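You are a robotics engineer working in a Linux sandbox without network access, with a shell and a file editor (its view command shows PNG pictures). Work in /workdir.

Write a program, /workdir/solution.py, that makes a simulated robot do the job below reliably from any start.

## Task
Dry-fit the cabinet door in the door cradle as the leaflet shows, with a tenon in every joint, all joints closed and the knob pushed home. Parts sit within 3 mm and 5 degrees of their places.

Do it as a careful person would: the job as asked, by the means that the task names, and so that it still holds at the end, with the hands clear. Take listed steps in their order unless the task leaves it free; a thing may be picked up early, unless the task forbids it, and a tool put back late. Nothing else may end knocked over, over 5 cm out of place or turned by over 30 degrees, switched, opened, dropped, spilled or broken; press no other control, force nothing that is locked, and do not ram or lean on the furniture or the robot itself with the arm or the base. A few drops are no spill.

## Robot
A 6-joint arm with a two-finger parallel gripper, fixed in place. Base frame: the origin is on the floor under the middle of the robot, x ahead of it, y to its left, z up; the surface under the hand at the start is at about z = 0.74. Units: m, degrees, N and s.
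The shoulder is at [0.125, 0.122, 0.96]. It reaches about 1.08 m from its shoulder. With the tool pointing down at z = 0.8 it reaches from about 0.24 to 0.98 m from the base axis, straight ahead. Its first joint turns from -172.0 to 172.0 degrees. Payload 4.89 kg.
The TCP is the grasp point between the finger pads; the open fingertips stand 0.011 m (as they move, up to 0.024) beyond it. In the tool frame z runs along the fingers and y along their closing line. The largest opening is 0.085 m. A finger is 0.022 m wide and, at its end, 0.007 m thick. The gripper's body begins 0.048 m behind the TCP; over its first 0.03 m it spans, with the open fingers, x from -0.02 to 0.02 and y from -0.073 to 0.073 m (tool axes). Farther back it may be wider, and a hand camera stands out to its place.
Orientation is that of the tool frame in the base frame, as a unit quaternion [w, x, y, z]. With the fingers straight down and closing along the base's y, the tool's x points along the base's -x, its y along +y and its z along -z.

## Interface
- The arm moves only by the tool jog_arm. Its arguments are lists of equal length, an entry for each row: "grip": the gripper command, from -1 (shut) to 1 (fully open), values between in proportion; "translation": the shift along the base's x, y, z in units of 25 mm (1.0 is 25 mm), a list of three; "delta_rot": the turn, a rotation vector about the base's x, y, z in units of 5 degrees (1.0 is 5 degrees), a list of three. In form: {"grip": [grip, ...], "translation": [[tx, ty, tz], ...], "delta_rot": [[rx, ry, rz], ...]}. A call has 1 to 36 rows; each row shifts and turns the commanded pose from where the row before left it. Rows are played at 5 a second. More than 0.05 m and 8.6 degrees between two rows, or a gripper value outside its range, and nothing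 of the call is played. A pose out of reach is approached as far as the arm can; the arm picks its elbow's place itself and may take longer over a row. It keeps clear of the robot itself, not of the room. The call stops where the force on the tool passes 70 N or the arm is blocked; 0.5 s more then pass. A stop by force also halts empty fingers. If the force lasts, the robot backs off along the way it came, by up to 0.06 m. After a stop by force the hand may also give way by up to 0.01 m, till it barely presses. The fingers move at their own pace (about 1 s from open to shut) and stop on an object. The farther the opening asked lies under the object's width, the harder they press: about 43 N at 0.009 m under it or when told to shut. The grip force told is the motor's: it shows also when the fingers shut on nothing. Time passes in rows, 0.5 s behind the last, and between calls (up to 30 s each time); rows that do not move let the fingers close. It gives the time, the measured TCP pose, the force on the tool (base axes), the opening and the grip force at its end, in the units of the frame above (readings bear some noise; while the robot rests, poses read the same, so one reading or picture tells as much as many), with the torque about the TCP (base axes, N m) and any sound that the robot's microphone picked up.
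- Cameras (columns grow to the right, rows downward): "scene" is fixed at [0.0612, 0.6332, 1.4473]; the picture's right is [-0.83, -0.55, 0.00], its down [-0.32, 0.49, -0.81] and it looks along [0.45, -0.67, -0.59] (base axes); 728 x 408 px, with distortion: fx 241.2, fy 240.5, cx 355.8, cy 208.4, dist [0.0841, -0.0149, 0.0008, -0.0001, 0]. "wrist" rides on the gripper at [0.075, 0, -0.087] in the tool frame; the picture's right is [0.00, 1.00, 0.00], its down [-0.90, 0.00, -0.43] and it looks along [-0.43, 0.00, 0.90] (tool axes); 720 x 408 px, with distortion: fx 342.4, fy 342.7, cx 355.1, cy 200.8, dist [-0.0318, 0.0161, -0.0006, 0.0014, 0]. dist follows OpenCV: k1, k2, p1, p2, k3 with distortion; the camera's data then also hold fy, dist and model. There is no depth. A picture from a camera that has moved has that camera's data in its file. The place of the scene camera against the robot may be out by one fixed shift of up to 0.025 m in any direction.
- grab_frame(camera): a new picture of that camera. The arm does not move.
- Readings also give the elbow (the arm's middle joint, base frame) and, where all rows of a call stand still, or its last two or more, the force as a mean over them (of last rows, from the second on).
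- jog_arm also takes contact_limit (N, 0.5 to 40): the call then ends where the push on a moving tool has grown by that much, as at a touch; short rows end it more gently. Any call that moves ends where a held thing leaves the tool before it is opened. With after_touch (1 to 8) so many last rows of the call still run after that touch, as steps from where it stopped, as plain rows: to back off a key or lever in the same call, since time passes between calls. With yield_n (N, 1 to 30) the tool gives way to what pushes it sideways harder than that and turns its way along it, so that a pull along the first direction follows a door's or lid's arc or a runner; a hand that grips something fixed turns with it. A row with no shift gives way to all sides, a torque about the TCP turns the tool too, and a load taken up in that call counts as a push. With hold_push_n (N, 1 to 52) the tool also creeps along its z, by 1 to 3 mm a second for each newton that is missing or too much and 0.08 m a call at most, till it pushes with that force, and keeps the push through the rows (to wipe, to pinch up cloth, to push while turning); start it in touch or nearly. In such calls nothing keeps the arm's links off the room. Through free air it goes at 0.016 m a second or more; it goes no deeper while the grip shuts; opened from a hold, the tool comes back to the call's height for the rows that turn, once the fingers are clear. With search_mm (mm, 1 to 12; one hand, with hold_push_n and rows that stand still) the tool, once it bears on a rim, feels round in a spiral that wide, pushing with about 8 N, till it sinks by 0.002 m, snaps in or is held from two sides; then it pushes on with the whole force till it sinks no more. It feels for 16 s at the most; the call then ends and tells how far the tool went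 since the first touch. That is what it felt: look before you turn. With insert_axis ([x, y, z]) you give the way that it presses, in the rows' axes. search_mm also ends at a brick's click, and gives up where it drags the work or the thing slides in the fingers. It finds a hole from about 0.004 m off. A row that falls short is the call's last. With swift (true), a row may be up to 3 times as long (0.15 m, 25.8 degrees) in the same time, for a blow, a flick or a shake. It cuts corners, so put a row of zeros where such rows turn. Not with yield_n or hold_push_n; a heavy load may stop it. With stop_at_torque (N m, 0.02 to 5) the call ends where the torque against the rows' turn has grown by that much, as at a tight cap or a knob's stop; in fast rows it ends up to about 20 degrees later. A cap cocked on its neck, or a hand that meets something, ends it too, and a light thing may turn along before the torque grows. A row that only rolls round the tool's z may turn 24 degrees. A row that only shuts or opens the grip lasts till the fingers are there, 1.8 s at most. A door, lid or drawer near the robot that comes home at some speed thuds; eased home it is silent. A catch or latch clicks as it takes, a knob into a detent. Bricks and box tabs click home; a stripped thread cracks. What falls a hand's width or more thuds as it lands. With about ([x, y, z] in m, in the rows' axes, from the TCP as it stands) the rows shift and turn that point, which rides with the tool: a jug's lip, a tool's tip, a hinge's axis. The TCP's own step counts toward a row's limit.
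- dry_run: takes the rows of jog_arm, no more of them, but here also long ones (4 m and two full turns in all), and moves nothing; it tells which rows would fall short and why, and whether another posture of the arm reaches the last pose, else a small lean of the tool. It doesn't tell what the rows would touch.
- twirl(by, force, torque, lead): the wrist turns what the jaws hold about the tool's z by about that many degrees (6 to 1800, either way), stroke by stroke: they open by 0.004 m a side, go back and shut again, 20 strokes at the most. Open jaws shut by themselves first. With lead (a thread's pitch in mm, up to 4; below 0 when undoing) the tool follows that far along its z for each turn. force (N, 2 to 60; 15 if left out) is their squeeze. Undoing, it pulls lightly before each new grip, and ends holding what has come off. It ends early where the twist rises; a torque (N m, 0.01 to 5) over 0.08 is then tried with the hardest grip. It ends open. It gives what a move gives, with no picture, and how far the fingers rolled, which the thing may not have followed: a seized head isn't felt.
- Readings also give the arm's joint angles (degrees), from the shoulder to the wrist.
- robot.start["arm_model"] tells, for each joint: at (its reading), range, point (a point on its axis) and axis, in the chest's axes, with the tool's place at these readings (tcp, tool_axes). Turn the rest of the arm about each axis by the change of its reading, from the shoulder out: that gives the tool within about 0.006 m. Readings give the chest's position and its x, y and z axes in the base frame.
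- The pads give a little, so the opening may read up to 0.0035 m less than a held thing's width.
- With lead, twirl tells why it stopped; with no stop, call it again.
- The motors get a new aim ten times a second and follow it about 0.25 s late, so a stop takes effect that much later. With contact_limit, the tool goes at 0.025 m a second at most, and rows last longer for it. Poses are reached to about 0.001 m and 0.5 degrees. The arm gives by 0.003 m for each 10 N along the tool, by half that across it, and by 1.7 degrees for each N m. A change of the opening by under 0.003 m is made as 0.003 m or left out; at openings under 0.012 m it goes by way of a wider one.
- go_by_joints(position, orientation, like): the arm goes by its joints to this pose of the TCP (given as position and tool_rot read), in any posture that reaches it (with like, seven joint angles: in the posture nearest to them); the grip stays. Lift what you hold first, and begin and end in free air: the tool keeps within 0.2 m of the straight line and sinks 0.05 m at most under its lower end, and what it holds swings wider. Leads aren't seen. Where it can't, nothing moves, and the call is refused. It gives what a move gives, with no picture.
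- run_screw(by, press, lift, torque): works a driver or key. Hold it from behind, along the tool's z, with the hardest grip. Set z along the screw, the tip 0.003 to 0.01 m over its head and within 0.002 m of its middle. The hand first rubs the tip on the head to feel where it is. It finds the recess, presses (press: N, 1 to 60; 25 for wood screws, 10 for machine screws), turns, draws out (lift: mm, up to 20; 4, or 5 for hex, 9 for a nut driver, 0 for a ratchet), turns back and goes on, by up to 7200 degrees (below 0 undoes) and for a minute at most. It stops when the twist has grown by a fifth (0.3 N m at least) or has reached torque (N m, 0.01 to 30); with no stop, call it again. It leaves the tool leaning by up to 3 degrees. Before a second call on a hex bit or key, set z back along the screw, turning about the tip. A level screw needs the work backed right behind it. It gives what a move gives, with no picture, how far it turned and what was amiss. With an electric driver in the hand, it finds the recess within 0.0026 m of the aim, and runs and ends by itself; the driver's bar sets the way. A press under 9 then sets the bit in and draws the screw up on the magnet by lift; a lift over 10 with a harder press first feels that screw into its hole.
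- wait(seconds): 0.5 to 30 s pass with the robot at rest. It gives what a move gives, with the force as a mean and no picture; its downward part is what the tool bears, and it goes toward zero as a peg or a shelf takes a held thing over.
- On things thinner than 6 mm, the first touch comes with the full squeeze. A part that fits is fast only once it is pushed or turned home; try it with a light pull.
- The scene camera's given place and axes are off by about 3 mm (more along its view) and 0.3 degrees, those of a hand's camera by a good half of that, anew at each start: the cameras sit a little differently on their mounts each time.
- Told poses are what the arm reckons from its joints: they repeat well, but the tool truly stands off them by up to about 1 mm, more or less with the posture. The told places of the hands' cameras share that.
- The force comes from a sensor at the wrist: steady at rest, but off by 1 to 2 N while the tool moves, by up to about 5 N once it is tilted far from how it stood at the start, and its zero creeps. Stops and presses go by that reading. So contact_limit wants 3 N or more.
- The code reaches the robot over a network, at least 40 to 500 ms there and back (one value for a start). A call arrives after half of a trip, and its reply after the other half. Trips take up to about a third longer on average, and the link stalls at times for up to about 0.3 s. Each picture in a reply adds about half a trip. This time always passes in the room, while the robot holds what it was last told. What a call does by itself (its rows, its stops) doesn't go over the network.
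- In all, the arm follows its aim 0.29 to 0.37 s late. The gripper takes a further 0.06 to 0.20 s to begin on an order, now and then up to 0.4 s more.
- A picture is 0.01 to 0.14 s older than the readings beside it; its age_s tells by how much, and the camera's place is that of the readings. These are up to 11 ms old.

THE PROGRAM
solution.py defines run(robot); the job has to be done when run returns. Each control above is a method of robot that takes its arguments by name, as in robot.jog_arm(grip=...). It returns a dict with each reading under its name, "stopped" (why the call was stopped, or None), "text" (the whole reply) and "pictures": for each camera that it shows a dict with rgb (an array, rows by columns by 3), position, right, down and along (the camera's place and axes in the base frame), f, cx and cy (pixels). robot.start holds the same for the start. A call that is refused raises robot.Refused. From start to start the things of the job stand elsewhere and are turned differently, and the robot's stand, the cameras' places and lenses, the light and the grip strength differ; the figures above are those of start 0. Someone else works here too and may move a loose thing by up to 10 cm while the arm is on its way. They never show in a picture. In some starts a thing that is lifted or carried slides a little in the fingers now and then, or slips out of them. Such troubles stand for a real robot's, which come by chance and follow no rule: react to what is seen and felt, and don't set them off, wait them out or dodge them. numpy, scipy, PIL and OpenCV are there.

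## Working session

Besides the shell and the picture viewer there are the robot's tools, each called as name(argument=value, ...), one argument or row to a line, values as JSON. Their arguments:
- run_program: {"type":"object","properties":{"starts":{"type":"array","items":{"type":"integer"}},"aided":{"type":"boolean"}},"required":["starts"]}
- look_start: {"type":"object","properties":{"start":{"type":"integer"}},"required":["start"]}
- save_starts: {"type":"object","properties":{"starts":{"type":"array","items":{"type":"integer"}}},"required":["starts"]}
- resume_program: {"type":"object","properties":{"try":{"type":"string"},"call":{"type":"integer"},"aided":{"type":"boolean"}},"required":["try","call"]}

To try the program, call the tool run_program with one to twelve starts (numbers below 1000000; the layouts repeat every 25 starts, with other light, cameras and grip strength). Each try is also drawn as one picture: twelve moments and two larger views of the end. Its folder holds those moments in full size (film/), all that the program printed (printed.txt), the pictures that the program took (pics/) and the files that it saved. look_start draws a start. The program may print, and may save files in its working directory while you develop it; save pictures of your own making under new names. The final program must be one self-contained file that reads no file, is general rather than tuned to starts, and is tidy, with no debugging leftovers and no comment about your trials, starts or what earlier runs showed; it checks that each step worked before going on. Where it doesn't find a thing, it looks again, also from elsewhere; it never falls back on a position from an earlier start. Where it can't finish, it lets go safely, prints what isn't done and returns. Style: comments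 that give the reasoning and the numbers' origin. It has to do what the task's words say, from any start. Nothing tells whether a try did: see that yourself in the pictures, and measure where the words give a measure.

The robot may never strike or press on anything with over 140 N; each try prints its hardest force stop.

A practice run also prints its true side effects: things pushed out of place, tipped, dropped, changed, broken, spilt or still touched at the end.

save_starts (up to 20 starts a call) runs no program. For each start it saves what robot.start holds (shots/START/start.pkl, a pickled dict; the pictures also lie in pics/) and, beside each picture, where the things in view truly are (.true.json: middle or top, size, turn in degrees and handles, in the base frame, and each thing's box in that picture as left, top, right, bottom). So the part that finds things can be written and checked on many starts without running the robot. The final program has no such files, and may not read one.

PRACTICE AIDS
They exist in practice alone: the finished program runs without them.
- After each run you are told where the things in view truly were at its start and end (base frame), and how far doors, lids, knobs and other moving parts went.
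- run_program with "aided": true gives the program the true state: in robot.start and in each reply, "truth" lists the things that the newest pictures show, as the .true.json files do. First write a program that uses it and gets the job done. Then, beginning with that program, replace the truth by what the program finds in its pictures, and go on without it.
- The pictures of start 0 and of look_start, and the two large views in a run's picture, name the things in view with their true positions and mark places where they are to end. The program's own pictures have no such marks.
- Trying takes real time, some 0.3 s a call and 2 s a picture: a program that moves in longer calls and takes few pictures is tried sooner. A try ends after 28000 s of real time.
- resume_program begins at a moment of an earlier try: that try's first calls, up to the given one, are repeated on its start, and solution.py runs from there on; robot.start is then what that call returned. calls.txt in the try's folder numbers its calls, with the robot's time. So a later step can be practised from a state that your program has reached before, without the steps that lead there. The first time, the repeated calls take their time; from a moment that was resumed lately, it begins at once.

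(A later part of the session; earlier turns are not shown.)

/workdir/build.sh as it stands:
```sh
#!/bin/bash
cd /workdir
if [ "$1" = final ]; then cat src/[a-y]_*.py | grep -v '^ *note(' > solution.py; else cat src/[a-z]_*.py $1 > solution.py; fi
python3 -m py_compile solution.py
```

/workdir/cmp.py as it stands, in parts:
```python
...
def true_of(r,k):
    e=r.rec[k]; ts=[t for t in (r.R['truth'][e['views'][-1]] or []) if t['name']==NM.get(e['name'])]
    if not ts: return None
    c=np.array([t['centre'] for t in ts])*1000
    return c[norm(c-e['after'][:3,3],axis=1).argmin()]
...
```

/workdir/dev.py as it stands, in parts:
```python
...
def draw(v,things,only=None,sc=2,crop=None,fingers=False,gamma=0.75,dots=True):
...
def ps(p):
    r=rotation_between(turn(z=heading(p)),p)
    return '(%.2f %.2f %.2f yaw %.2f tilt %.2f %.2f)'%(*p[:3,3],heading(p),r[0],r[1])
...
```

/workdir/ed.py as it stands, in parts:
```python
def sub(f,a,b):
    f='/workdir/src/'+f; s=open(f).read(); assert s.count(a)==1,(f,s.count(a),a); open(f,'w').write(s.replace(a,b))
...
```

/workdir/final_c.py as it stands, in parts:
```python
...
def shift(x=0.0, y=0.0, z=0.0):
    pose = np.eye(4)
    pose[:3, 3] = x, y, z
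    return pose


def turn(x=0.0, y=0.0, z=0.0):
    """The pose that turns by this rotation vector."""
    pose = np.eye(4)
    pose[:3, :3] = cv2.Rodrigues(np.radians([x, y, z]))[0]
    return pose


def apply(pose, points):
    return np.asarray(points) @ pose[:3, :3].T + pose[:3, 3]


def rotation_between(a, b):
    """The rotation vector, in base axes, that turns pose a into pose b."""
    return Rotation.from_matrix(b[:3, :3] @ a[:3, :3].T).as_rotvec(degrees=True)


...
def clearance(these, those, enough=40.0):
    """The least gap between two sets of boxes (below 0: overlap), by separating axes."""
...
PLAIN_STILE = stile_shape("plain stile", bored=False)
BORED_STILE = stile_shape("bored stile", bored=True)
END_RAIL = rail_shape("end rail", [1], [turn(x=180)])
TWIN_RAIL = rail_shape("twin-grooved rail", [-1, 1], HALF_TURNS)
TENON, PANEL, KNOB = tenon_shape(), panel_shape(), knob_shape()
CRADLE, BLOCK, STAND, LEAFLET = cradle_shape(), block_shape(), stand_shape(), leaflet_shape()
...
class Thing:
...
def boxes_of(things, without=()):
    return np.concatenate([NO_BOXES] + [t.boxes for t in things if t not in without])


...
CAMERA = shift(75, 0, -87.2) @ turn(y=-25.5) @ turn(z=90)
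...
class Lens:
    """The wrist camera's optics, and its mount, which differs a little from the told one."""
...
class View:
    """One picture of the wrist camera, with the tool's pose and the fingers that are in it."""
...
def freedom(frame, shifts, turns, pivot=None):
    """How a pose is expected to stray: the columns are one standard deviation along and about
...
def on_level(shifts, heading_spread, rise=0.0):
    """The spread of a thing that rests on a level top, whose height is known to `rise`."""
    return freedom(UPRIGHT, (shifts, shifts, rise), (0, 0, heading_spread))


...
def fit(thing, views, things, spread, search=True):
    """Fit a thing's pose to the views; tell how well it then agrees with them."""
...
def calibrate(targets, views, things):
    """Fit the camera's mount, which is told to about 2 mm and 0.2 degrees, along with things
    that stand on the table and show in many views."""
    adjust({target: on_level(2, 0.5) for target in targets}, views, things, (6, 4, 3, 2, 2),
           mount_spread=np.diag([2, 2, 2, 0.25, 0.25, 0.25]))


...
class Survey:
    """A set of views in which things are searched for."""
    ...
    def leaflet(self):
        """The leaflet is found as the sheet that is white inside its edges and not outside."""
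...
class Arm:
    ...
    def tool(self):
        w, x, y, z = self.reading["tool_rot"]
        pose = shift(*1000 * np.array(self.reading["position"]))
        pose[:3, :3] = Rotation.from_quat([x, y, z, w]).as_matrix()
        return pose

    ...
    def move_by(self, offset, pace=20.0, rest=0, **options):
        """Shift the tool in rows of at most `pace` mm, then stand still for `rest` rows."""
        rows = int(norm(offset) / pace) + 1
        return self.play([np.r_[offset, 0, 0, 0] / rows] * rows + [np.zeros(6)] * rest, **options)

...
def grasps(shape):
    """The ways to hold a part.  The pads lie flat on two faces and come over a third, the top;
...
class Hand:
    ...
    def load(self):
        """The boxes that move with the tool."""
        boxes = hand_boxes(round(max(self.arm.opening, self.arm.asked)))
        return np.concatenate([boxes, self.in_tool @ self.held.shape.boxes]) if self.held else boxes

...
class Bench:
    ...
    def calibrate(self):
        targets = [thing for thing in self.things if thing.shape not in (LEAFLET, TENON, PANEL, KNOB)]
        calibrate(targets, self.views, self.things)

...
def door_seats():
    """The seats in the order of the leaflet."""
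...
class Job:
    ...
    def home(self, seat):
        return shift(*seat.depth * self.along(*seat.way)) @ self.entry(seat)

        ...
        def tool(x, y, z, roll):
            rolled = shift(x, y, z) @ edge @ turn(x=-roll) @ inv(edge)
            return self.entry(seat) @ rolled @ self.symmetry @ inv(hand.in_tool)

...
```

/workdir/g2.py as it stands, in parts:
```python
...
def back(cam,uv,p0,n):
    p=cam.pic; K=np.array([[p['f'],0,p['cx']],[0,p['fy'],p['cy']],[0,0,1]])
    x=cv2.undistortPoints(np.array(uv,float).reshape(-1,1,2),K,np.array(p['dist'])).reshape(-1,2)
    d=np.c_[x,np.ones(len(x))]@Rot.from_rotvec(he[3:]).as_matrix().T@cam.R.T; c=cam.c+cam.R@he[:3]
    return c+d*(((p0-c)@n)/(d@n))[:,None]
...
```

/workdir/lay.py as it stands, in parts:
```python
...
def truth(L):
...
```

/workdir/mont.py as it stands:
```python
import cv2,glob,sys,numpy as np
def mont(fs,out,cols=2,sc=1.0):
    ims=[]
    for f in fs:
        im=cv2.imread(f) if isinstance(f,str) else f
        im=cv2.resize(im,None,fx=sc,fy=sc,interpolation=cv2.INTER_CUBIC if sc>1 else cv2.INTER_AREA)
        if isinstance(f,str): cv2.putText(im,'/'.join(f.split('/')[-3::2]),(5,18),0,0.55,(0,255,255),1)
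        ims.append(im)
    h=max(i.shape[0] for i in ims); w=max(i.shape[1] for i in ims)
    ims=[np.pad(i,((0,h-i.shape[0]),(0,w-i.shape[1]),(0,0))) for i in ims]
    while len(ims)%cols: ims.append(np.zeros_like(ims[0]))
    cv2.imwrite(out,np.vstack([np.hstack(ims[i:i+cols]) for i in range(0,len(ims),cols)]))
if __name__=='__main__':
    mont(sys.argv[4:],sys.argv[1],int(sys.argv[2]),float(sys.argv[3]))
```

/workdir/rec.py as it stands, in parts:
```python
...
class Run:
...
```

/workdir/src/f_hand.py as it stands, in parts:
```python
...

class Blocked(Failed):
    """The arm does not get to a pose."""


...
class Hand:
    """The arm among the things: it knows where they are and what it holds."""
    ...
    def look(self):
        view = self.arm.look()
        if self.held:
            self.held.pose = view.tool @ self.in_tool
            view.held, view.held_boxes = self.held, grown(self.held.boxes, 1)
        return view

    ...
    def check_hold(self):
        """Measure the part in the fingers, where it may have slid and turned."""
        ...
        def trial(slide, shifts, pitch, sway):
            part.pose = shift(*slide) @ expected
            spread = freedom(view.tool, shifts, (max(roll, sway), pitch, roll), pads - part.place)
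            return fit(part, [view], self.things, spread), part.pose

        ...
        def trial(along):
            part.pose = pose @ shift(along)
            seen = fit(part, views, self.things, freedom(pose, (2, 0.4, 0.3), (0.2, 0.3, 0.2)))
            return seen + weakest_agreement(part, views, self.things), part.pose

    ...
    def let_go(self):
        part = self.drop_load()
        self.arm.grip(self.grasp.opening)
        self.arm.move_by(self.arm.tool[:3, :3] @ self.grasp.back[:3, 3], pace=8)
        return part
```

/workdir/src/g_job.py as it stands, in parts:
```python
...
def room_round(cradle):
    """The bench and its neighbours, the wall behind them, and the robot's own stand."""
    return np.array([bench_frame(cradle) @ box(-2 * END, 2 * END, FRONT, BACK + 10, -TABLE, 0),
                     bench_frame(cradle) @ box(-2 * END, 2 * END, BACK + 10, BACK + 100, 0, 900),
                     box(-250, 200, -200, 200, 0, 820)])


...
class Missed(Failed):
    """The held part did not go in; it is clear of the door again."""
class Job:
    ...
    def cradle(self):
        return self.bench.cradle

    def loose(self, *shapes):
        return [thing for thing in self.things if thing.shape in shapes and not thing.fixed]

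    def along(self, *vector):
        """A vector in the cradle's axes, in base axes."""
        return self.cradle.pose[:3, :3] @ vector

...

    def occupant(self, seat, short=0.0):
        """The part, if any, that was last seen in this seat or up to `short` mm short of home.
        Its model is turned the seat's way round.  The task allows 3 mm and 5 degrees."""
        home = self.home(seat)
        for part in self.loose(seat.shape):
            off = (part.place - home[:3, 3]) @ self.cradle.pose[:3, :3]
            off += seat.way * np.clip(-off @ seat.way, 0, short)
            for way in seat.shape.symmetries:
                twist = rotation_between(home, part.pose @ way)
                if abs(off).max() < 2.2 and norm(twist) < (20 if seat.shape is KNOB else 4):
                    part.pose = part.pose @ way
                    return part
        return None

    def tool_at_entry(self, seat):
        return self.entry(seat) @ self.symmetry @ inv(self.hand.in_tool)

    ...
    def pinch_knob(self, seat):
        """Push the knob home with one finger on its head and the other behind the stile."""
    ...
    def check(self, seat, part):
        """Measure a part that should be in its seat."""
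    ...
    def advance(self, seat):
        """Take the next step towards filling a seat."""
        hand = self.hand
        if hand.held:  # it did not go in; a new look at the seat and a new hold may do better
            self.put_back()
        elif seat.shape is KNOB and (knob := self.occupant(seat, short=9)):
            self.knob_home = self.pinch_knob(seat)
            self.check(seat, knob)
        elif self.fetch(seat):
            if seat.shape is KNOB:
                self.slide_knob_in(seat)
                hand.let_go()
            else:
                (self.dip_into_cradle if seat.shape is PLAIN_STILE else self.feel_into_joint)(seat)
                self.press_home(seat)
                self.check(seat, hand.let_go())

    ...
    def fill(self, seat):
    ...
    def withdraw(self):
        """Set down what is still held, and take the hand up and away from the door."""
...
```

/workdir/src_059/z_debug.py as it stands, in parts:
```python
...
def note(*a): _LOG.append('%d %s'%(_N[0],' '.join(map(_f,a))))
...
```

View /workdir/pics/seq.png

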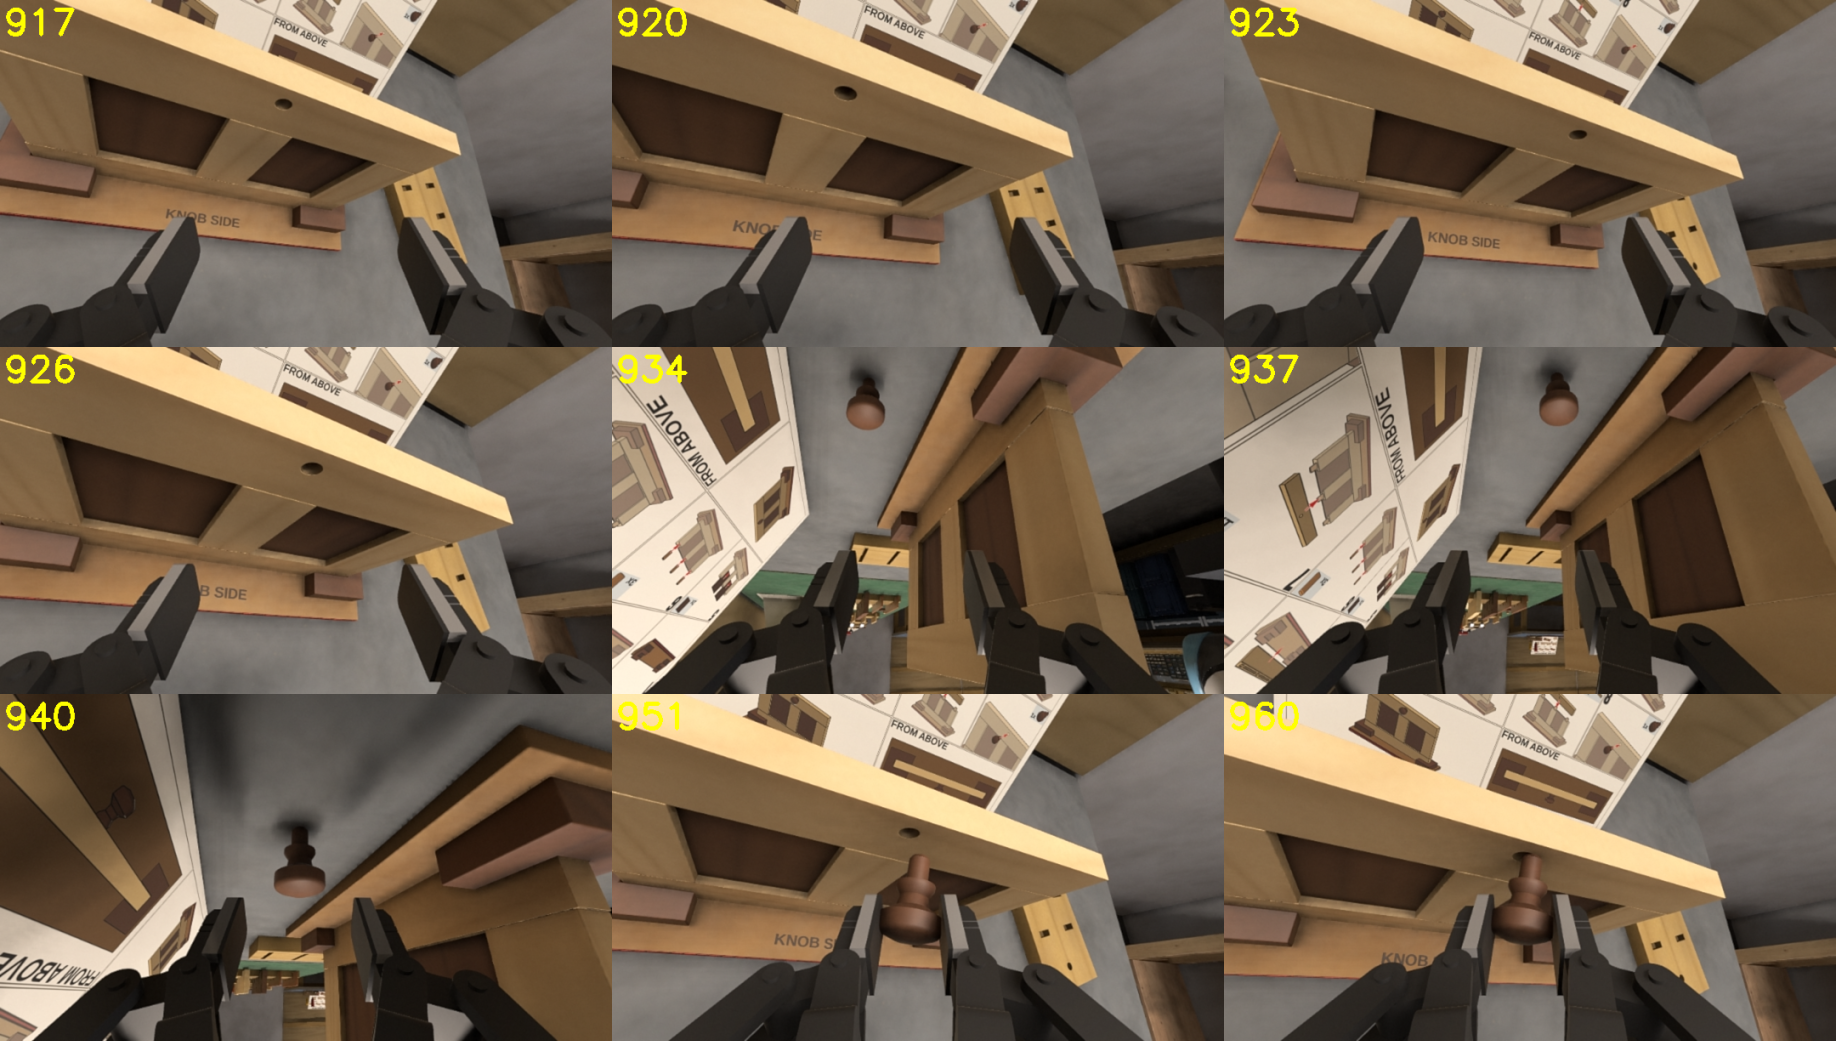

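```bash
cd /workdir && cat t14.py; echo -----; cat hv.py; echo ----; cat runs/063_start234/pics/951_wrist.json; ls runs/063_start234/pics | sort -n | head -80 | tr '\n' ' '; grep -n "def check_hold" -A24 src/f_hand.py; grep -n "def slide_knob_in" -A58 src/g_job.py
```

```text
from dev import *
import json
d='runs/061_start23/pics/'
lens=None
def view(n,op=85):
    global lens
    f=f'{d}{n:03d}_wrist.'; pic=json.load(open(f+'json')); pic['rgb']=cv2.imread(f+'png')[...,::-1].copy()
    lens=lens or Lens(pic)
    axes=np.array([pic['right'],pic['down'],pic['along']]).T; R=axes@CAMERA[:3,:3].T
    v=View(lens,pic,np.array(pic['position'])*1000-R@CAMERA[:3,3],op); v.rgb=pic['rgb']; v.id=n; return v
ns=sorted(int(f.split('/')[-1].split('_')[0]) for f in glob.glob(d+'*_wrist.png'))
V=[view(n) for n in ns[1:17]]
cr=Thing(CRADLE,shift(860,0,740)@turn(z=-90)); T=[cr]
fit(cr,V,T,on_level(2,1)); calibrate([cr],V,T); print(ps(cr.pose),(inv(CAMERA)@lens.mount)[:3,3])
ims=[]
for n in (1103,1316):
    v=view(n,27.6); home=cr.pose@door_seats()[-1].pose
    g=min(((norm(rotation_between(home@g.tool,v.tool)),i,g) for i,g in enumerate(grasps(KNOB)) if g.for_fitting))[2]
    k=Thing(KNOB,v.tool@inv(g.tool)); v.held=k; exp=k.pose; pads=apply(v.tool,g.pads); closing=v.tool[:3,1]
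    for sway,roll in ((0.2,0.2),(3,0.2),(3,3)):
        R=[]
        for dx in range(-8,9,2):
          for dz in range(-8,9,2):
            k.pose=shift(dx,0,dz)@exp
            R.append((fit(k,[v],T,freedom(v.tool,(1.5,0.4,2),(sway,2.5,roll),pads-k.place)),k.pose))
        s,k.pose=max(R,key=lambda r:r[0]); tip=apply(inv(v.tool),apply(k.pose,-20*Z))
        print(n,sway,roll,'%.2f'%s,(inv(v.tool)@k.pose-inv(g.tool))[:3,3],rotation_between(inv(g.tool),inv(v.tool)@k.pose),'tip',tip)
        ims.append(draw(v,T,[k],sc=3,crop=(k.place,130,140)))
mont(ims,'pics/m1.png',3,1)
-----
from cmp import *
def truth_near(r,h):
    ts=[t for i in h['views'] for t in (r.R['truth'][i] or []) if t['name']==NM.get(h['name'])]
    T=[p[:3,3] for n,p in h['things'] if n==h['name']]
    ts=[t for t in ts if all(norm(np.array(t['centre'])*1000-p)>5 for p in T)]
    return ts[-1] if ts else None
if __name__=='__main__':
    ims=[]
    for a in sys.argv[1:]:
        name,ks=a.split(':'); r=Run(name)
        if not ks:
            for k,h in enumerate(r.R['hunts']):
                t=truth_near(r,h); print(k,h['call'],h['name'],h['scatter'],*((h['result'][:3,3],h['result'][2,:3]) if h['result'] is not None else ['None']),t and (np.array(t['centre'])*1000,t['tilt']))
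            continue
        for k in map(int,ks.split(',')):
            h=r.R['hunts'][k]; T=[Thing(SH[n],p) for n,p in h['things']]; th=Thing(SH[h['name']],h['result']); cr=[t for t in T if t.shape is CRADLE][0]; t=truth_near(r,h)
            for i in h['views'][:5:2]:
                v=r.view(i); tr=Traces(v,T,cr); im=draw(v,T,[th],sc=1,dots=True); im[tr.distance.min(0)==0]=(255,255,0)
                if t: cv2.circle(im,tuple(v.project(np.array([t['centre']])*1000)[0].astype(int)),26,(255,0,255),1)
                cv2.putText(im,f'{name} {k} v{i}',(4,16),0,0.55,(0,255,255),1); ims.append(im)
    if ims: mont(ims,'pics/m1.png',3,0.9)
----
{"position": [0.6258, 0.0612, 1.0477], "right": [0.0013, -0.8691, 0.4946], "down": [-0.9124, -0.2036, -0.3552], "along": [0.4093, -0.4507, -0.7932], "f": 342.4, "cx": 355.1, "cy": 200.8, "fy": 342.7, "dist": [-0.0318, 0.0161, -0.0006, 0.0014, 0], "model": "radial", "age_s": 0.04}000_scene.json 000_scene.png 000_wrist.json 000_wrist.png 004_wrist.json 004_wrist.png 008_wrist.json 008_wrist.png 011_wrist.json 011_wrist.png 015_wrist.json 015_wrist.png 018_wrist.json 018_wrist.png 022_wrist.json 022_wrist.png 025_wrist.json 025_wrist.png 029_wrist.json 029_wrist.png 032_wrist.json 032_wrist.png 037_wrist.json 037_wrist.png 041_wrist.json 041_wrist.png 044_wrist.json 044_wrist.png 048_wrist.json 048_wrist.png 051_wrist.json 051_wrist.png 056_wrist.json 056_wrist.png 059_wrist.json 059_wrist.png 064_wrist.json 064_wrist.png 067_wrist.json 067_wrist.png 071_wrist.json 071_wrist.png 074_wrist.json 074_wrist.png 078_wrist.json 078_wrist.png 083_wrist.json 083_wrist.png 088_wrist.json 088_wrist.png 092_wrist.json 092_wrist.png 097_wrist.json 097_wrist.png 101_wrist.json 101_wrist.png 104_wrist.json 104_wrist.png 108_wrist.json 108_wrist.png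 111_wrist.json 111_wrist.png 115_wrist.json 115_wrist.png 118_wrist.json 118_wrist.png 122_wrist.json 122_wrist.png 128_wrist.json 128_wrist.png 131_wrist.json 131_wrist.png 137_wrist.json 137_wrist.png 140_wrist.json 140_wrist.png 147_wrist.json 147_wrist.png 150_wrist.json 150_wrist.png 350:    def check_hold(self):
351-        """Measure the part in the fingers, where it may have slid and turned."""
352-        part, view = self.held, self.look()
353-        expected, pads, closing = part.pose, apply(view.tool, self.grasp.pads), view.tool[:3, 1]
354-        # Held by its ridged narrow sides, a tenon can roll between the pads.
355-        roll = 8 if part.shape is TENON and self.grasp.width > 20 else 0.2
356-
357-        def trial(slide, shifts, pitch, sway):
358-            part.pose = shift(*slide) @ expected
359-            spread = freedom(view.tool, shifts, (max(roll, sway), pitch, roll), pads - part.place)
360-            return fit(part, [view], self.things, spread), part.pose
361-
362-        score, pose = trial(0 * Z, (0.5, 0.4, 0.5), 0.3, 0)
363-        # It slides along the pads, downhill as they stood at some time since it was taken.
364-        now, then = (unit((up @ closing) * closing - up) for up in (Z, expected[:3, :3] @ self.source[2, :3]))
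365-        ways = unit(np.linspace(now, then, 1 + round(3 * norm(then - now))))
366-        # A panel that has slid out to the very fingertips can sway between them.
367-        depth = -int(self.grasp.back[2, 3])
368-        slid = max((trial(drop * way, (1.5, 0.4, 2), 2.5, 3 * (part.shape is PANEL and depth - drop < 28))
369-                    for way in ways for drop in range(-4, depth + 5, 4)), key=lambda result: result[0])
370-        part.pose = slid[1] if slid[0] > max(score + 0.08, SEEN) else pose
371-        note("hold", score, slid[0], (inv(view.tool) @ part.pose - self.in_tool)[:3, 3], rotation_between(self.in_tool, inv(view.tool) @ part.pose))
372-        self.in_tool = inv(view.tool) @ part.pose
373-
374-    def square_up(self, pose, grasp):
742:    def slide_knob_in(self, seat):
743-        """The loose door rocks back under 0.4 N, so the peg can't be pushed in.  It keeps the door
744-        rocked back by 3 mm and seeks the spot where the door's own weight slips the bore onto it:
745-        in a spiral while it is on the face, and away from the wall that it feels once it is in."""
746-        hand, arm, stile = self.hand, self.arm, self.seats[-2].part
747-        # The peg has 0.9 mm of play; these points are 0.75 mm apart and reach 3 mm out.
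748-        radii = 0.75 * np.sqrt(np.arange(50) / np.pi)
749-        angles = 2 * np.pi * radii / 0.75
750-        spiral = np.c_[radii * np.cos(angles), 0 * radii, radii * np.sin(angles)]
751-
752-        hand.travel(shift(*self.along(0, -12, 0)) @ self.tool_at_entry(seat))
753-        hand.check_hold()
754-        entry, upright = self.tool_at_entry(seat), stile.pose
755-        hand.settle(shift(*self.along(0, -2.5, 0)) @ entry, self.leading_end(seat), 0.25)
756-        arm.move_by(0 * Z, rest=4)
757-        free, step, face, deepest, on_face = arm.force, 5.5 * Y, np.inf, -np.inf, [0 * X] * 2
758-        for _ in spiral[1:]:
759-            # The arm follows only steps of over 1 mm, so a smaller one is made by way of a step back.
760-            rows = [-2.4 * Y, step - step[1] * Y + 2.4 * Y] if step[1] < 2.4 else []
761-            rows += [step[1] * Y / 2] * 2 + [0 * Y] * 4
762-            arm.play([np.r_[self.along(*row), 0, 0, 0] for row in rows], contact_limit=8)
763-            wall = (arm.force - free) @ self.cradle.pose[:3, :3] * (1, 0, 1)
764-            rocking = Thing(stile.shape, upright @ shift(y=2))
765-            seen = fit(rocking, [hand.look()], self.loose(KNOB), freedom(upright, (0.5, 2.5, 0.3), (1, 0.1, 0.2)))
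766-            rocked = (inv(upright) @ rocking.pose)[1, 3]
767-            x, y, z = (arm.tool - entry)[:3, 3] @ self.cradle.pose[:3, :3]
768-            at, depth = np.array([x, 0, z]), y - rocked
769-            note("peg", np.r_[x, y, z], "rocked", rocked, "depth", depth, wall, seen)
770-            face = min(face, depth)
771-            sunk = depth - np.clip(face, 0, 3)  # the face is met late if the knob sits askew in the fingers
772-            if sunk > 8 or seen < SEEN:
773-                break
774-            inside = depth > min(face + 0.35, 2)
775-            if not inside:
776-                on_face.append(wall)
777-            wall = wall - np.median(on_face, axis=0)  # the sensor's zero creeps
778-            if depth > deepest + 0.35:  # half of the peg's chamfer, and more than the reading's noise
779-                deepest, centre, turns = depth, at, 0
780-            # On the face, friction alone makes up to 0.9 N.  Arm and pads give by 0.25 mm for each N.
781-            if norm(wall) > (0.5 if inside else 1) and (inside or norm(at) < 2):
782-                centre, turns = at + 0.2 * unit(wall) + 0.25 * wall, 0
783-            elif rocked > 2:
784-                turns += 1
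785-            step = centre + spiral[turns] - at + Y * (3.3 - rocked) * (abs(3.3 - rocked) > 1.2)
786-        if sunk < 6.5:  # not deep enough to carry the knob's weight
787-            arm.move_by(self.along(0, -35, 0), pace=2)
788-            raise Missed("the knob does not go in")
789-        arm.move_by(self.along(0, -rocked, 0), pace=2.4)
790-
791-    def pinch_knob(self, seat):
792-        """Push the knob home with one finger on its head and the other behind the stile."""
793-        hand, arm, stile = self.hand, self.arm, self.seats[-2].part
794-        width = 20 + 40 - seat.depth
795-        middle = stile.pose @ shift(0, 10 - width / 2, BORE_HEIGHT - 12 + fingertip(width))
796-        hand.open_to(width + 26)
797-        tool = min((middle @ way @ DOWN for way in BOTH_WAYS), key=lambda tool: abs(Posture(tool).roll))
798-        hand.travel(shift(z=45) @ tool)
799-        hand.settle(shift(z=35) @ tool, [(0, 0, 12)], 0.4)
800-        if arm.move_by(tool[:3, 3] - arm.tool[:3, 3], pace=4, contact_limit=5):
```

```bash
cd /workdir && sed -n 1,40p dev.py | cut -c1-220; cat > t15.py <<'E'
from dev import *
import json,pickle
d='runs/063_start234/pics/'
lens=None
def view(n,op=85):
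    global lens
    f=f'{d}{n:03d}_wrist.'; pic=json.load(open(f+'json')); pic['rgb']=cv2.imread(f+'png')[...,::-1].copy()
    lens=lens or Lens(pic)
    axes=np.array([pic['right'],pic['down'],pic['along']]).T; R=axes@CAMERA[:3,:3].T
    v=View(lens,pic,np.array(pic['position'])*1000-R@CAMERA[:3,3],op); v.rgb=pic['rgb']; v.id=n; return v
ns=sorted(int(f.split('/')[-1].split('_')[0]) for f in glob.glob(d+'*_wrist.png'))
V=[view(n) for n in ns[1:33]]
cr=Thing(CRADLE,shift(710,0,740)@turn(z=-90)); T=[cr]
fit(cr,V,T,on_level(2,1)); calibrate([cr],V[:16],T); print(ps(cr.pose),(inv(CAMERA)@lens.mount)[:3,3])
bl=Thing(BLOCK,shift(744,-350,752)@turn(z=-75)); st=Thing(STAND,shift(650,300,752)@turn(z=-90)); T+=[bl,st]
for t in (bl,st): print(fit(t,V,T,on_level(2,1)),ps(t.pose))
calibrate(T,V,T); print(ps(cr.pose),(inv(CAMERA)@lens.mount)[:3,3])
lf=Survey(V[:12]).leaflet(); T.append(lf); print(ps(lf.pose))
seats=door_seats(); parts=[Thing(s.shape,cr.pose@s.pose) for s in seats[:-1]]; T+=parts
S=[view(n) for n in (917,920,923,926)]
print(fit(parts[-1],S,T,freedom(parts[-1].pose,(0.6,0.6,0.4),(0.15,0.15,0.3))),ps(parts[-1].pose))
v=view(951,27.6); home=cr.pose@seats[-1].pose
G=sorted(((norm(rotation_between(home@g.tool,v.tool)),i,g) for i,g in enumerate(grasps(KNOB)) if g.for_fitting))[:2]
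v0=view(940,47.6); kn=Thing(KNOB,shift(821,-86,760)); print(fit(kn,[view(934,47.6),view(937,47.6),v0],T,on_level(2,0,0.3)),ps(kn.pose))
print([(a,i,g.pads,g.back[2,3]) for a,i,g in G])
pickle.dump(dict(things=[(t.shape.name,t.pose) for t in T],mount=lens.mount,knob=kn.pose),open('s234.pkl','wb'))
ims=[]
for _,gi,g in G[:1]:
    k=Thing(KNOB,v.tool@inv(g.tool)); v.held=k; exp=k.pose; pads=apply(v.tool,g.pads)
    for sway,roll in ((0.2,0.2),(3,0.2),(0.2,3),(3,3),(5,5)):
        R=[]
        for dx in range(-8,9,2):
          for dz in range(-8,9,2):
            k.pose=shift(dx,0,dz)@exp
            R.append((fit(k,[v],T,freedom(v.tool,(1.5,0.4,2),(sway,2.5,roll),pads-k.place)),k.pose))
        s,k.pose=max(R,key=lambda r:r[0]); tip=apply(inv(v.tool),apply(k.pose,-20*Z))
        print(gi,sway,roll,'%.2f'%s,(inv(v.tool)@k.pose-inv(g.tool))[:3,3],rotation_between(inv(g.tool),inv(v.tool)@k.pose),'tip',tip,'axis',(inv(cr.pose)@k.pose)[:3,2])
        ims.append(draw(v,T,[k],sc=4,crop=(k.place,110,130)))
mont(ims,'pics/m1.png',3,1)
E
./build.sh; timeout 500 python3 t15.py; ./build.sh final; cmp solution.py final_c.py
```

```text
import pickle,glob,cv2,numpy as np,sys,time
def load(files=None):
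    g={'note':lambda *a:None}
    src=''.join(open(f).read() for f in sorted(glob.glob('/workdir/src/[a-y]_*.py')))
    exec(compile(src,'solution_src','exec'),g); open('/tmp/solution_src','w').write(src); return g
globals().update({k:v for k,v in load().items() if not k.startswith('__')})
from mont import mont
def old_views(run):
    S=pickle.load(open(f'/workdir/runs/{run}/shots.pkl','rb')); S=[s for s in S if s['pic']['rgb'].shape[1]==720]; lens=Lens(S[0]['pic']); V=[]
    for s in S:
        v=View(lens,s['pic'],np.array(s['last']['position'])*1000,s['last']['grip_width']*1000); v.rgb=s['pic']['rgb']; v.truth=s['rd'].get('truth'); v.tag=s['tag']; V.append(v)
    return V
def draw(v,things,only=None,sc=2,crop=None,fingers=False,gamma=0.75,dots=True):
    im=cv2.resize(v.rgb[...,::-1],None,fx=sc,fy=sc,interpolation=cv2.INTER_CUBIC); im=(255*(im/255.)**gamma).astype(np.uint8)
    for t in (things if only is None else only) if dots else []:
        tr=Tracks(v,t,things,2)
        if not tr.count: continue
        o,s=tr.nearest(2)
        for u,q in zip(tr.pixels,s*np.exp(-0.5*(o/0.8)**2)): cv2.circle(im,tuple(((u+.5)*sc-.5).round().astype(int)),1,(0,255,0) if q>0.4 else (0,0,255),-1)
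    if fingers:
        for b in v.fingers: cv2.polylines(im,[cv2.convexHull((v.project(corners(b))*sc).astype(np.int32))],True,(255,255,0),1)
    if crop is not None:
        u=v.project(np.array([crop[0]],float))[0]; w,h=crop[1:]; x=int(np.clip(u[0]-w/2,0,720-w)*sc); y=int(np.clip(u[1]-h/2,0,408-h)*sc); im=im[y:y+int(h*sc),x:x+int(w*sc)]
    return im
def ps(p):
    r=rotation_between(turn(z=heading(p)),p)
    return '(%.2f %.2f %.2f yaw %.2f tilt %.2f %.2f)'%(*p[:3,3],heading(p),r[0],r[1])
np.set_printoptions(precision=2,suppress=True,linewidth=150)
(710.31 0.52 740.00 yaw -89.99 tilt 0.00 0.00) [ 2.03 -1.01  0.34]
0.9269076838353336 (744.06 -349.38 752.00 yaw -75.00 tilt 0.00 0.00)
0.8119183267535399 (650.46 300.58 752.00 yaw -89.96 tilt 0.00 0.00)
(710.28 0.58 740.00 yaw -90.00 tilt 0.00 0.00) [ 2.07 -1.44 -0.03]
(877.11 -26.34 740.00 yaw -88.29 tilt 0.00 0.00)
0.8959569265013378 (711.04 0.07 929.65 yaw -90.33 tilt -0.02 -0.20)
0.9123632202577362 (820.83 -85.37 760.28 yaw 0.00 tilt 0.00 0.00)
[(np.float64(0.49609633773573847), 58, array([ 0.  ,  0.  , 15.46]), np.float64(-26.0)), (np.float64(0.49609633773573847), 70, array([ 0.  ,  0.  , 18.46]), np.float64(-23.0))]
58 0.2 0.2 0.47 [ -0.41   3.1  -15.71] [-0.05 -1.07  0.  ] tip [20.39  3.11 25.12] axis [-0.01 -1.    0.02]
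58 3 0.2 0.70 [-2.8   1.69  1.24] [-11.72  -3.39   0.29] tip [17.35  4.94 42.23] axis [-0.17 -0.99 -0.03]
58 0.2 3 0.63 [-2.46  1.9   0.72] [-0.01 -1.87  7.78] tip [18.    3.61 41.72] axis [-0.09 -1.   -0.  ]
58 3 3 0.70 [-2.62  1.66  1.03] [-7.75 -3.32  5.43] tip [17.4   4.95 42.12] axis [-0.17 -0.98 -0.03]
58 5 5 0.70 [-2.78  1.7   1.23] [-8.52 -3.1   4.45] tip [17.33  4.98 42.24] axis [-0.17 -0.99 -0.03]
```

View /workdir/pics/m1.png

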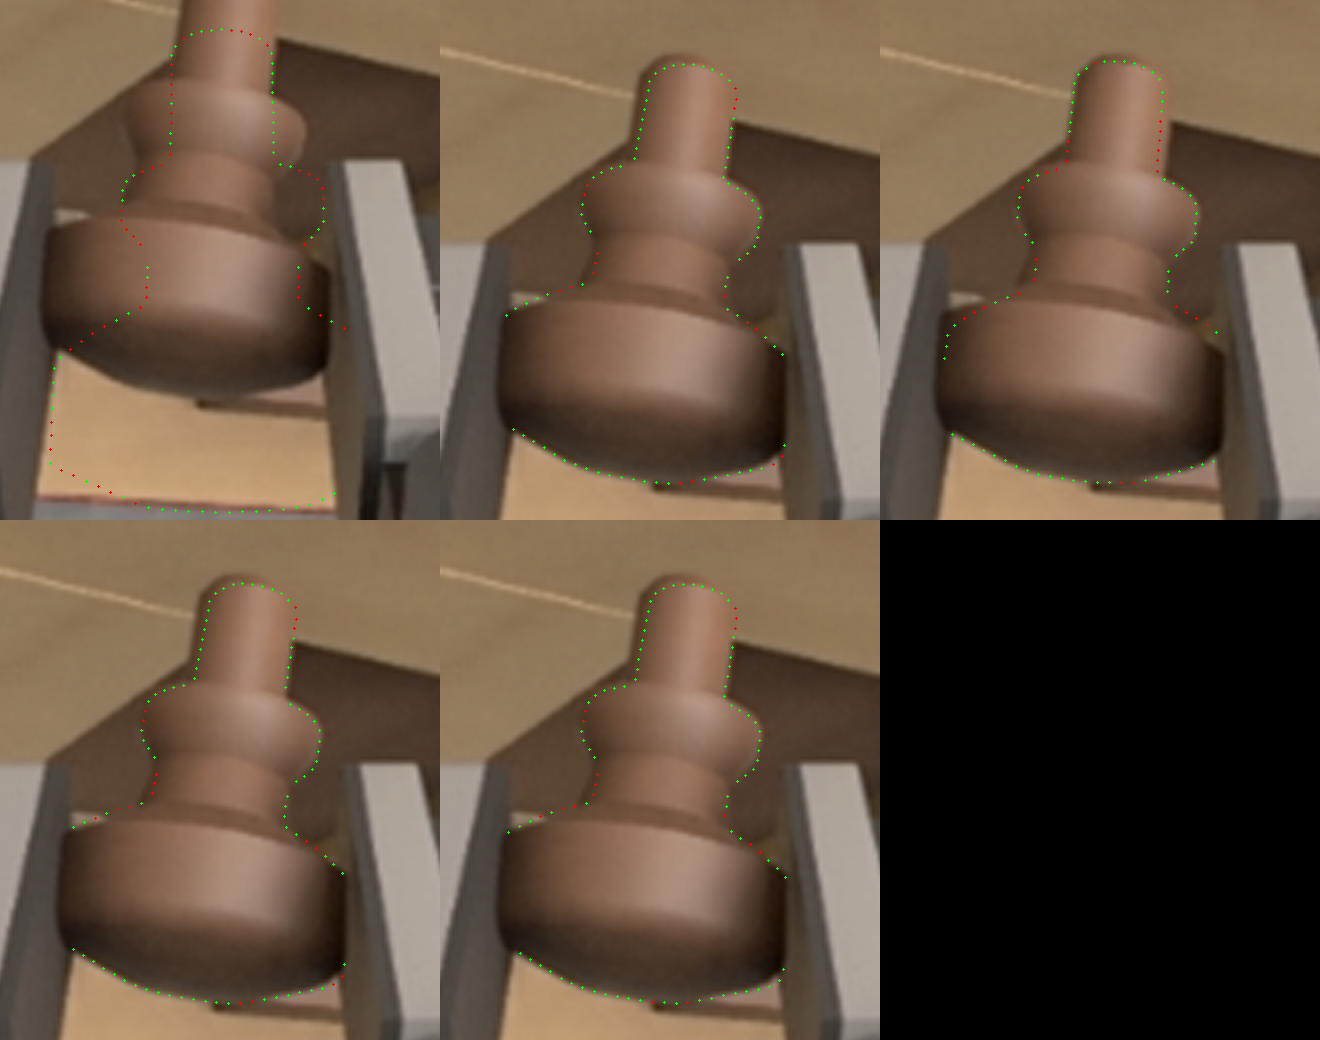

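```bash
cd /workdir && cp -r src src_063 && python3 - <<'E'
from ed import sub
sub('f_hand.py','''        def trial(slide, shifts, pitch, sway):
            part.pose = shift(*slide) @ expected
            spread = freedom(view.tool, shifts, (max(roll, sway), pitch, roll), pads - part.place)
            return fit(part, [view], self.things, spread), part.pose

        score, pose = trial(0 * Z, (0.5, 0.4, 0.5), 0.3, 0)
''','''        def trial(slide, shifts, turns):
            part.pose = shift(*slide) @ expected
            spread = freedom(view.tool, shifts, np.maximum(turns, (roll, 0, roll)), pads - part.place)
            return fit(part, [view], self.things, spread), part.pose

        score, pose = trial(0 * Z, (0.5, 0.4, 0.5), (0, 0.3, 0))
''')
sub('f_hand.py','''        # A panel that has slid out to the very fingertips can sway between them.
        depth = -int(self.grasp.back[2, 3])
        slid = max((trial(drop * way, (1.5, 0.4, 2), 2.5, 3 * (part.shape is PANEL and depth - drop < 28))
''','''        # A panel that has slid out to the very fingertips can sway between them.  The knob's rim is
        # so short that it can stick askew any way, by up to 15 degrees.
        depth, askew = -int(self.grasp.back[2, 3]), ASKEW * (part.shape is KNOB)
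        slid = max((trial(drop * way, (1.5, 0.4, 2), (3 if part.shape is PANEL and depth - drop < 28 else askew, 2.5, askew))
''')
sub('f_hand.py','''class Blocked(Failed):''','''ASKEW = 4
class Blocked(Failed):''')
sub('g_job.py','''    def slide_knob_in(self, seat):
''','''    def rocking(self, expected):
        """How far the door's top is rocked back, and how well the picture bears that out."""
        upright = self.seats[-2].part.pose
        stile = Thing(BORED_STILE, upright @ shift(y=expected))
        seen = fit(stile, [self.hand.look()], self.loose(KNOB), freedom(upright, (0.5, 2.5, 0.3), (1, 0.1, 0.2)))
        return (inv(upright) @ stile.pose)[1, 3], seen

    def draw_knob_out(self, rocked):
        """Back away from the door in short steps; raise Missed once the knob is clear of it.  A peg
        that has jammed takes the door along; then stop before it tips, and tell how far it is rocked."""
        for _ in range(8):
            self.arm.move_by(self.along(0, -4, 0), pace=2.4)
            rocked, seen = self.rocking(rocked - 2)
            note("peg out", rocked, seen, self.arm.force)
            if rocked < -8:
                return rocked
        raise Missed("the knob does not go in")

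    def slide_knob_in(self, seat):
''')
sub('g_job.py','''        hand, arm, stile = self.hand, self.arm, self.seats[-2].part
        # The peg has 0.9''','''        hand, arm = self.hand, self.arm
        # The peg has 0.9''')
sub('g_job.py','''        entry, upright = self.tool_at_entry(seat), stile.pose
''','''        entry = self.tool_at_entry(seat)
''')
sub('g_job.py','''            rocking = Thing(stile.shape, upright @ shift(y=2))
            seen = fit(rocking, [hand.look()], self.loose(KNOB), freedom(upright, (0.5, 2.5, 0.3), (1, 0.1, 0.2)))
            rocked = (inv(upright) @ rocking.pose)[1, 3]
''','''            rocked, seen = self.rocking(2)
''')
sub('g_job.py','''        if sunk < 6.5:  # not deep enough to carry the knob's weight
            arm.move_by(self.along(0, -35, 0), pace=2)
            raise Missed("the knob does not go in")
''','''        if sunk < 6.5:  # not surely deep enough to carry the knob's weight, unless it has jammed
            rocked = self.draw_knob_out(rocked)
''')
sub('g_job.py','''        elif seat.shape is KNOB and (knob := self.occupant(seat, short=9)):
            self.knob_home = self.pinch_knob(seat)
            self.check(seat, knob)
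''','''        elif seat.shape is KNOB and clearance(boxes_of(self.loose(KNOB)), self.seats[-2].part.boxes) < -1:
            self.knob_home = self.pinch_knob(seat)
            self.check(seat, *self.loose(KNOB))
''')
sub('g_job.py','''    def occupant(self, seat, short=0.0):
        """The part, if any, that was last seen in this seat or up to `short` mm short of home.
        Its model is turned the seat's way round.  The task allows 3 mm and 5 degrees."""
''','''    def occupant(self, seat):
        """The part, if any, that was last seen in this seat; its model is turned the seat's way round.
        The task allows 3 mm and 5 degrees."""
''')
sub('g_job.py','''            off += seat.way * np.clip(-off @ seat.way, 0, short)
''','')
E
grep -n "occupant(" src/*.py; sed -n 1,60p cmp.py | cut -c1-240; ls -d runs/*/rec.pkl | wc -l; nproc
```

```text
src/g_job.py:348:    def occupant(self, seat):
src/g_job.py:884:            seat.part = self.occupant(seat) if seat.shape is not KNOB or self.knob_home else None
src/g_job.py:911:            top.part = self.occupant(top)
from rec import *
import sys
NM={'tenon':'beech tenon','end rail':'door end rail','plain stile':'plain door stile','bored stile':'bored door stile','panel':'walnut door panel','knob':'walnut door knob','twin-grooved rail':'twin-grooved rail'}
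def true_of(r,k):
    e=r.rec[k]; ts=[t for t in (r.R['truth'][e['views'][-1]] or []) if t['name']==NM.get(e['name'])]
    if not ts: return None
    c=np.array([t['centre'] for t in ts])*1000
    return c[norm(c-e['after'][:3,3],axis=1).argmin()]
if __name__=='__main__':
  for d in sorted(glob.glob(f'runs/{sys.argv[1]}_start*')):
    r=Run(os.path.basename(d))
    ks=[k for k,e in enumerate(r.rec) if e['by']=='check_hold']
    for k in ks[::2]:
        t=true_of(r,k)
        if t is None: continue
        e,f=r.rec[k],r.rec[k+1]
        print(d[-2:],k,e['name'][:7],'prior',e['before'][:3,3]-t,'tight %.2f'%e['score'],e['after'][:3,3]-t,'loose %.2f'%f['score'],f['after'][:3,3]-t)
112
2
```

```bash
cd /workdir && cat rec.py | cut -c1-260; cat > x.py <<'E'
def restore234(robot):
    S=_pk.load(open('/workdir/s234.pkl','rb')); _N[0]=892
    robot.start=dict(robot.wait(seconds=0.5),pictures=robot.grab_frame(camera='wrist')['pictures'])
    SH={s.name:s for s in (PLAIN_STILE,BORED_STILE,END_RAIL,TWIN_RAIL,TENON,PANEL,KNOB,CRADLE,BLOCK,STAND,LEAFLET)}
    robot.truth.clear()
    j=Job(robot); j.things+=[Thing(SH[n],p) for n,p in S['things']]; j.arm.lens.mount=S['mount']
    j.bench.cradle=j.things[0]; j.hand.room=room_round(j.cradle); j.bench.bore_known=True
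    for s,t in zip(j.seats,j.things[4:]): s.part=t; t.fixed=True
    k=Thing(KNOB,S['knob']); j.things.append(k); h=j.hand; home=j.cradle.pose@j.seats[-1].pose
    _,i,g,sym=min(((norm(rotation_between(home@sym@g.tool,j.arm.tool))+n*1e-3,i,g,sym) for i,g in enumerate(grasps(KNOB)) if g.for_fitting and g.back[2,3]==-26 for n,sym in enumerate(KNOB.symmetries[:1])),key=lambda e:e[:2])
    j.symmetry=sym; h.held,h.grasp,h.in_tool,h.source=k,g,inv(g.tool),S['knob']@turn(z=0)
    # heading of the source: as the tool stood when it took it
    best=min(range(0,360,5),key=lambda a: norm((S['knob']@turn(z=a)@g.tool@CAMERA)[:3,2]-np.array([-0.27,0.87,-0.42])))
    h.source=S['knob']@turn(z=best); k.pose=j.arm.tool@h.in_tool
    j.arm.asked=0; j.arm.holding=j.arm.opening
    return j
def experiment(robot):
    global ASKEW
    ASKEW=0
    j=restore234(robot); seat=j.seats[-1]
    try:
        try:
            j.slide_knob_in(seat); j.hand.let_go()
        except Missed as e: note('missed',e)
        note('knob',j.things[-1].place)
        j.fill(seat); print('done')
    except Failed as e: note('failed FAIL',e); print(e)
    j.withdraw()
E
./build.sh x.py
cat > t16.py <<'E'
from cmp import *
import types
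G=Hand.check_hold.__globals__
rows=[]
for d in sorted(glob.glob('runs/*/rec.pkl'))[::-1]:
    name=d.split('/')[1]
    try: r=Run(name)
    except Exception as e: continue
    seen=set(); src=None
    for k,e in enumerate(r.rec):
        if e['name']!='knob': continue
        if e['by']=='take': src=e['after']
        if e['by']!='trial' or e['call'] in seen or src is None: continue
        seen.add(e['call'])
        if abs(e['before'][2,2])>0.3: continue
        try: v=r.view(e['views'][0])
        except Exception as x: print(name,'no view',x); continue
        v.lens.mount=e['mount']
        T=[Thing(SH[n],p) for n,p in e['things']]; it=inv(v.tool)@e['before']
        g=min(grasps(KNOB),key=lambda g: norm(rotation_between(inv(g.tool),it))+norm((inv(g.tool)-it)[:3,3]))
        out=[]
        for A in (0,4):
            G['ASKEW']=A; L=[]; G['note']=lambda *a: L.append(a)
            kn=Thing(KNOB,e['before']); v.held=kn; h=Hand.__new__(Hand); h.held=kn; h.grasp=g; h.source=src; h.in_tool=it; h.things=T+[kn]; h.look=lambda: v
            h.check_hold(); out.append((L[-1][1],L[-1][2],apply(h.in_tool,-20*Z)-apply(it,-20*Z),np.degrees(np.arcsin(h.in_tool[1,2])),h.in_tool[:3,3]))
        t=true_of(r,k); tt=apply(inv(v.tool),t) if t is not None else None
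        print(name,e['call'],' | '.join('%.2f %.2f tip %s sway %.1f err %s'%(*o[:4],o[4]-tt if tt is not None else '') for o in out),flush=True)
E
nohup python3 t16.py > t16.txt 2>&1 &
```

```text
from dev import *
import json,os
SH={s.name:s for s in (PLAIN_STILE,BORED_STILE,END_RAIL,TWIN_RAIL,TENON,PANEL,KNOB,CRADLE,BLOCK,STAND,LEAFLET)}
class Run:
    def __init__(s,name):
        s.d=sorted(glob.glob(f'/workdir/runs/*{name}*'))[-1]; s.R=pickle.load(open(s.d+'/rec.pkl','rb')); s.rec=s.R['rec']
        s.files=sorted(glob.glob(s.d+'/pics/*_wrist.png'),key=lambda f:int(os.path.basename(f).split('_')[0]))[-len(s.R['views']):]; s.cache={}; s.lens=None
    def view(s,i):
        if i not in s.cache:
            f=s.files[i]; pic=json.load(open(f[:-3]+'json')); pic['rgb']=cv2.imread(f)[...,::-1].copy()
            if s.lens is None: s.lens=Lens(pic); s.lens.mount=s.R['mount']
            v=View(s.lens,pic,s.R['views'][i]['tool'][:3,3],85); v.fingers=s.R['views'][i]['fingers']; v.held_boxes=s.R['views'][i].get('held',v.held_boxes); v.rgb=pic['rgb']; v.id=i; s.cache[i]=v
        return s.cache[i]
    def scene(s,k):
        r=s.rec[k]; t=Thing(SH[r['name']],r['after']); V=[s.view(i) for i in r['views']]
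        for v in V: v.held=t if r.get('held') else None
        return t,V,[Thing(SH[n],p) for n,p in r['things']]
    def list(s,by=None,a=0,b=None):
        for k,r in list(enumerate(s.rec))[a:b]:
            if by and r['by'] not in by: continue
            d=inv(r['before'])@r['after']
            print(k,'c%d'%r['call'],r['by'],r['name'],'v%d'%r['views'][-1],'%.2f'%r['score'],np.round(r['after'][:3,3],1),'d',d[:3,3],rotation_between(UPRIGHT,d))
    def show(s,ks,out='pics/m1.png',cols=3,size=(240,170),sc=2,last=2,at=None,**kw):
        ims=[]
        for k in ks:
            t,V,T=s.scene(k)
            for v in V[-last:]:
                tr=Tracks(v,t,T,2); c=at if at is not None else tr.points.mean(0) if tr.count else t.place
                im=draw(v,T,[t],sc=sc,crop=(c,*size),**kw); cv2.putText(im,f'{k} v{v.id}',(4,16),0,0.55,(0,255,255),1); ims.append(im)
        mont(ims,out,cols,1)
```

resume_program(
  try="063_start234",
  call=892,
  aided=true,
)

```text
start 234: the program ran to its end; ended at 1901 s after 372 calls; force stops 0; side effects: none; picture: runs/064_start234/film.png
truly, at the start (base frame, m): plain door stile middle [0.559, -0.024, 0.762], turned 76.0 degrees; bored door stile middle [0.469, 0.054, 0.762], turned -88.0 degrees; door end rail middle [0.604, 0.178, 0.795], turned 135.0 degrees; beech tenon middle [0.711, -0.325, 0.772], turned -75.0 degrees; beech tenon middle [0.781, -0.373, 0.772], turned -75.0 degrees; twin-grooved rail middle [0.848, 0.241, 0.795], turned 14.0 degrees; beech tenon middle [0.728, -0.387, 0.772], turned -75.0 degrees; beech tenon middle [0.817, -0.297, 0.772], turned -75.0 degrees; door end rail middle [0.559, 0.399, 0.795], turned 108.0 degrees; beech tenon middle [0.764, -0.311,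 0.772], turned -75.0 degrees; beech tenon middle [0.834, -0.358, 0.772], turned -75.0 degrees; walnut door panel middle [0.71, 0.3, 0.81], turned -90.0 degrees; walnut door panel middle [0.77, 0.3, 0.81], turned -90.0 degrees; walnut door knob middle [0.821, -0.086, 0.76], turned -123.0 degrees; tenon block middle [0.744, -0.35, 0.752], turned -75.0 degrees
truly, at the end (base frame, m): plain door stile middle [0.71, 0.0, 0.774], turned 90.0 degrees; bored door stile middle [0.711, -0.001, 0.93], turned -90.0 degrees; door end rail middle [0.71, 0.127, 0.852], turned -90.0 degrees; twin-grooved rail middle [0.71, -0.001, 0.852], turned -90.0 degrees; door end rail middle [0.71, -0.128, 0.852], turned 90.0 degrees; walnut door panel middle [0.71, 0.063, 0.851], turned -90.0 degrees; walnut door panel middle [0.71, -0.064, 0.851], turned -90.0 degrees
Searching: the knob has slipped out of the fingers.
the knob is lost
cpu 251 MB 677 seats 13
```

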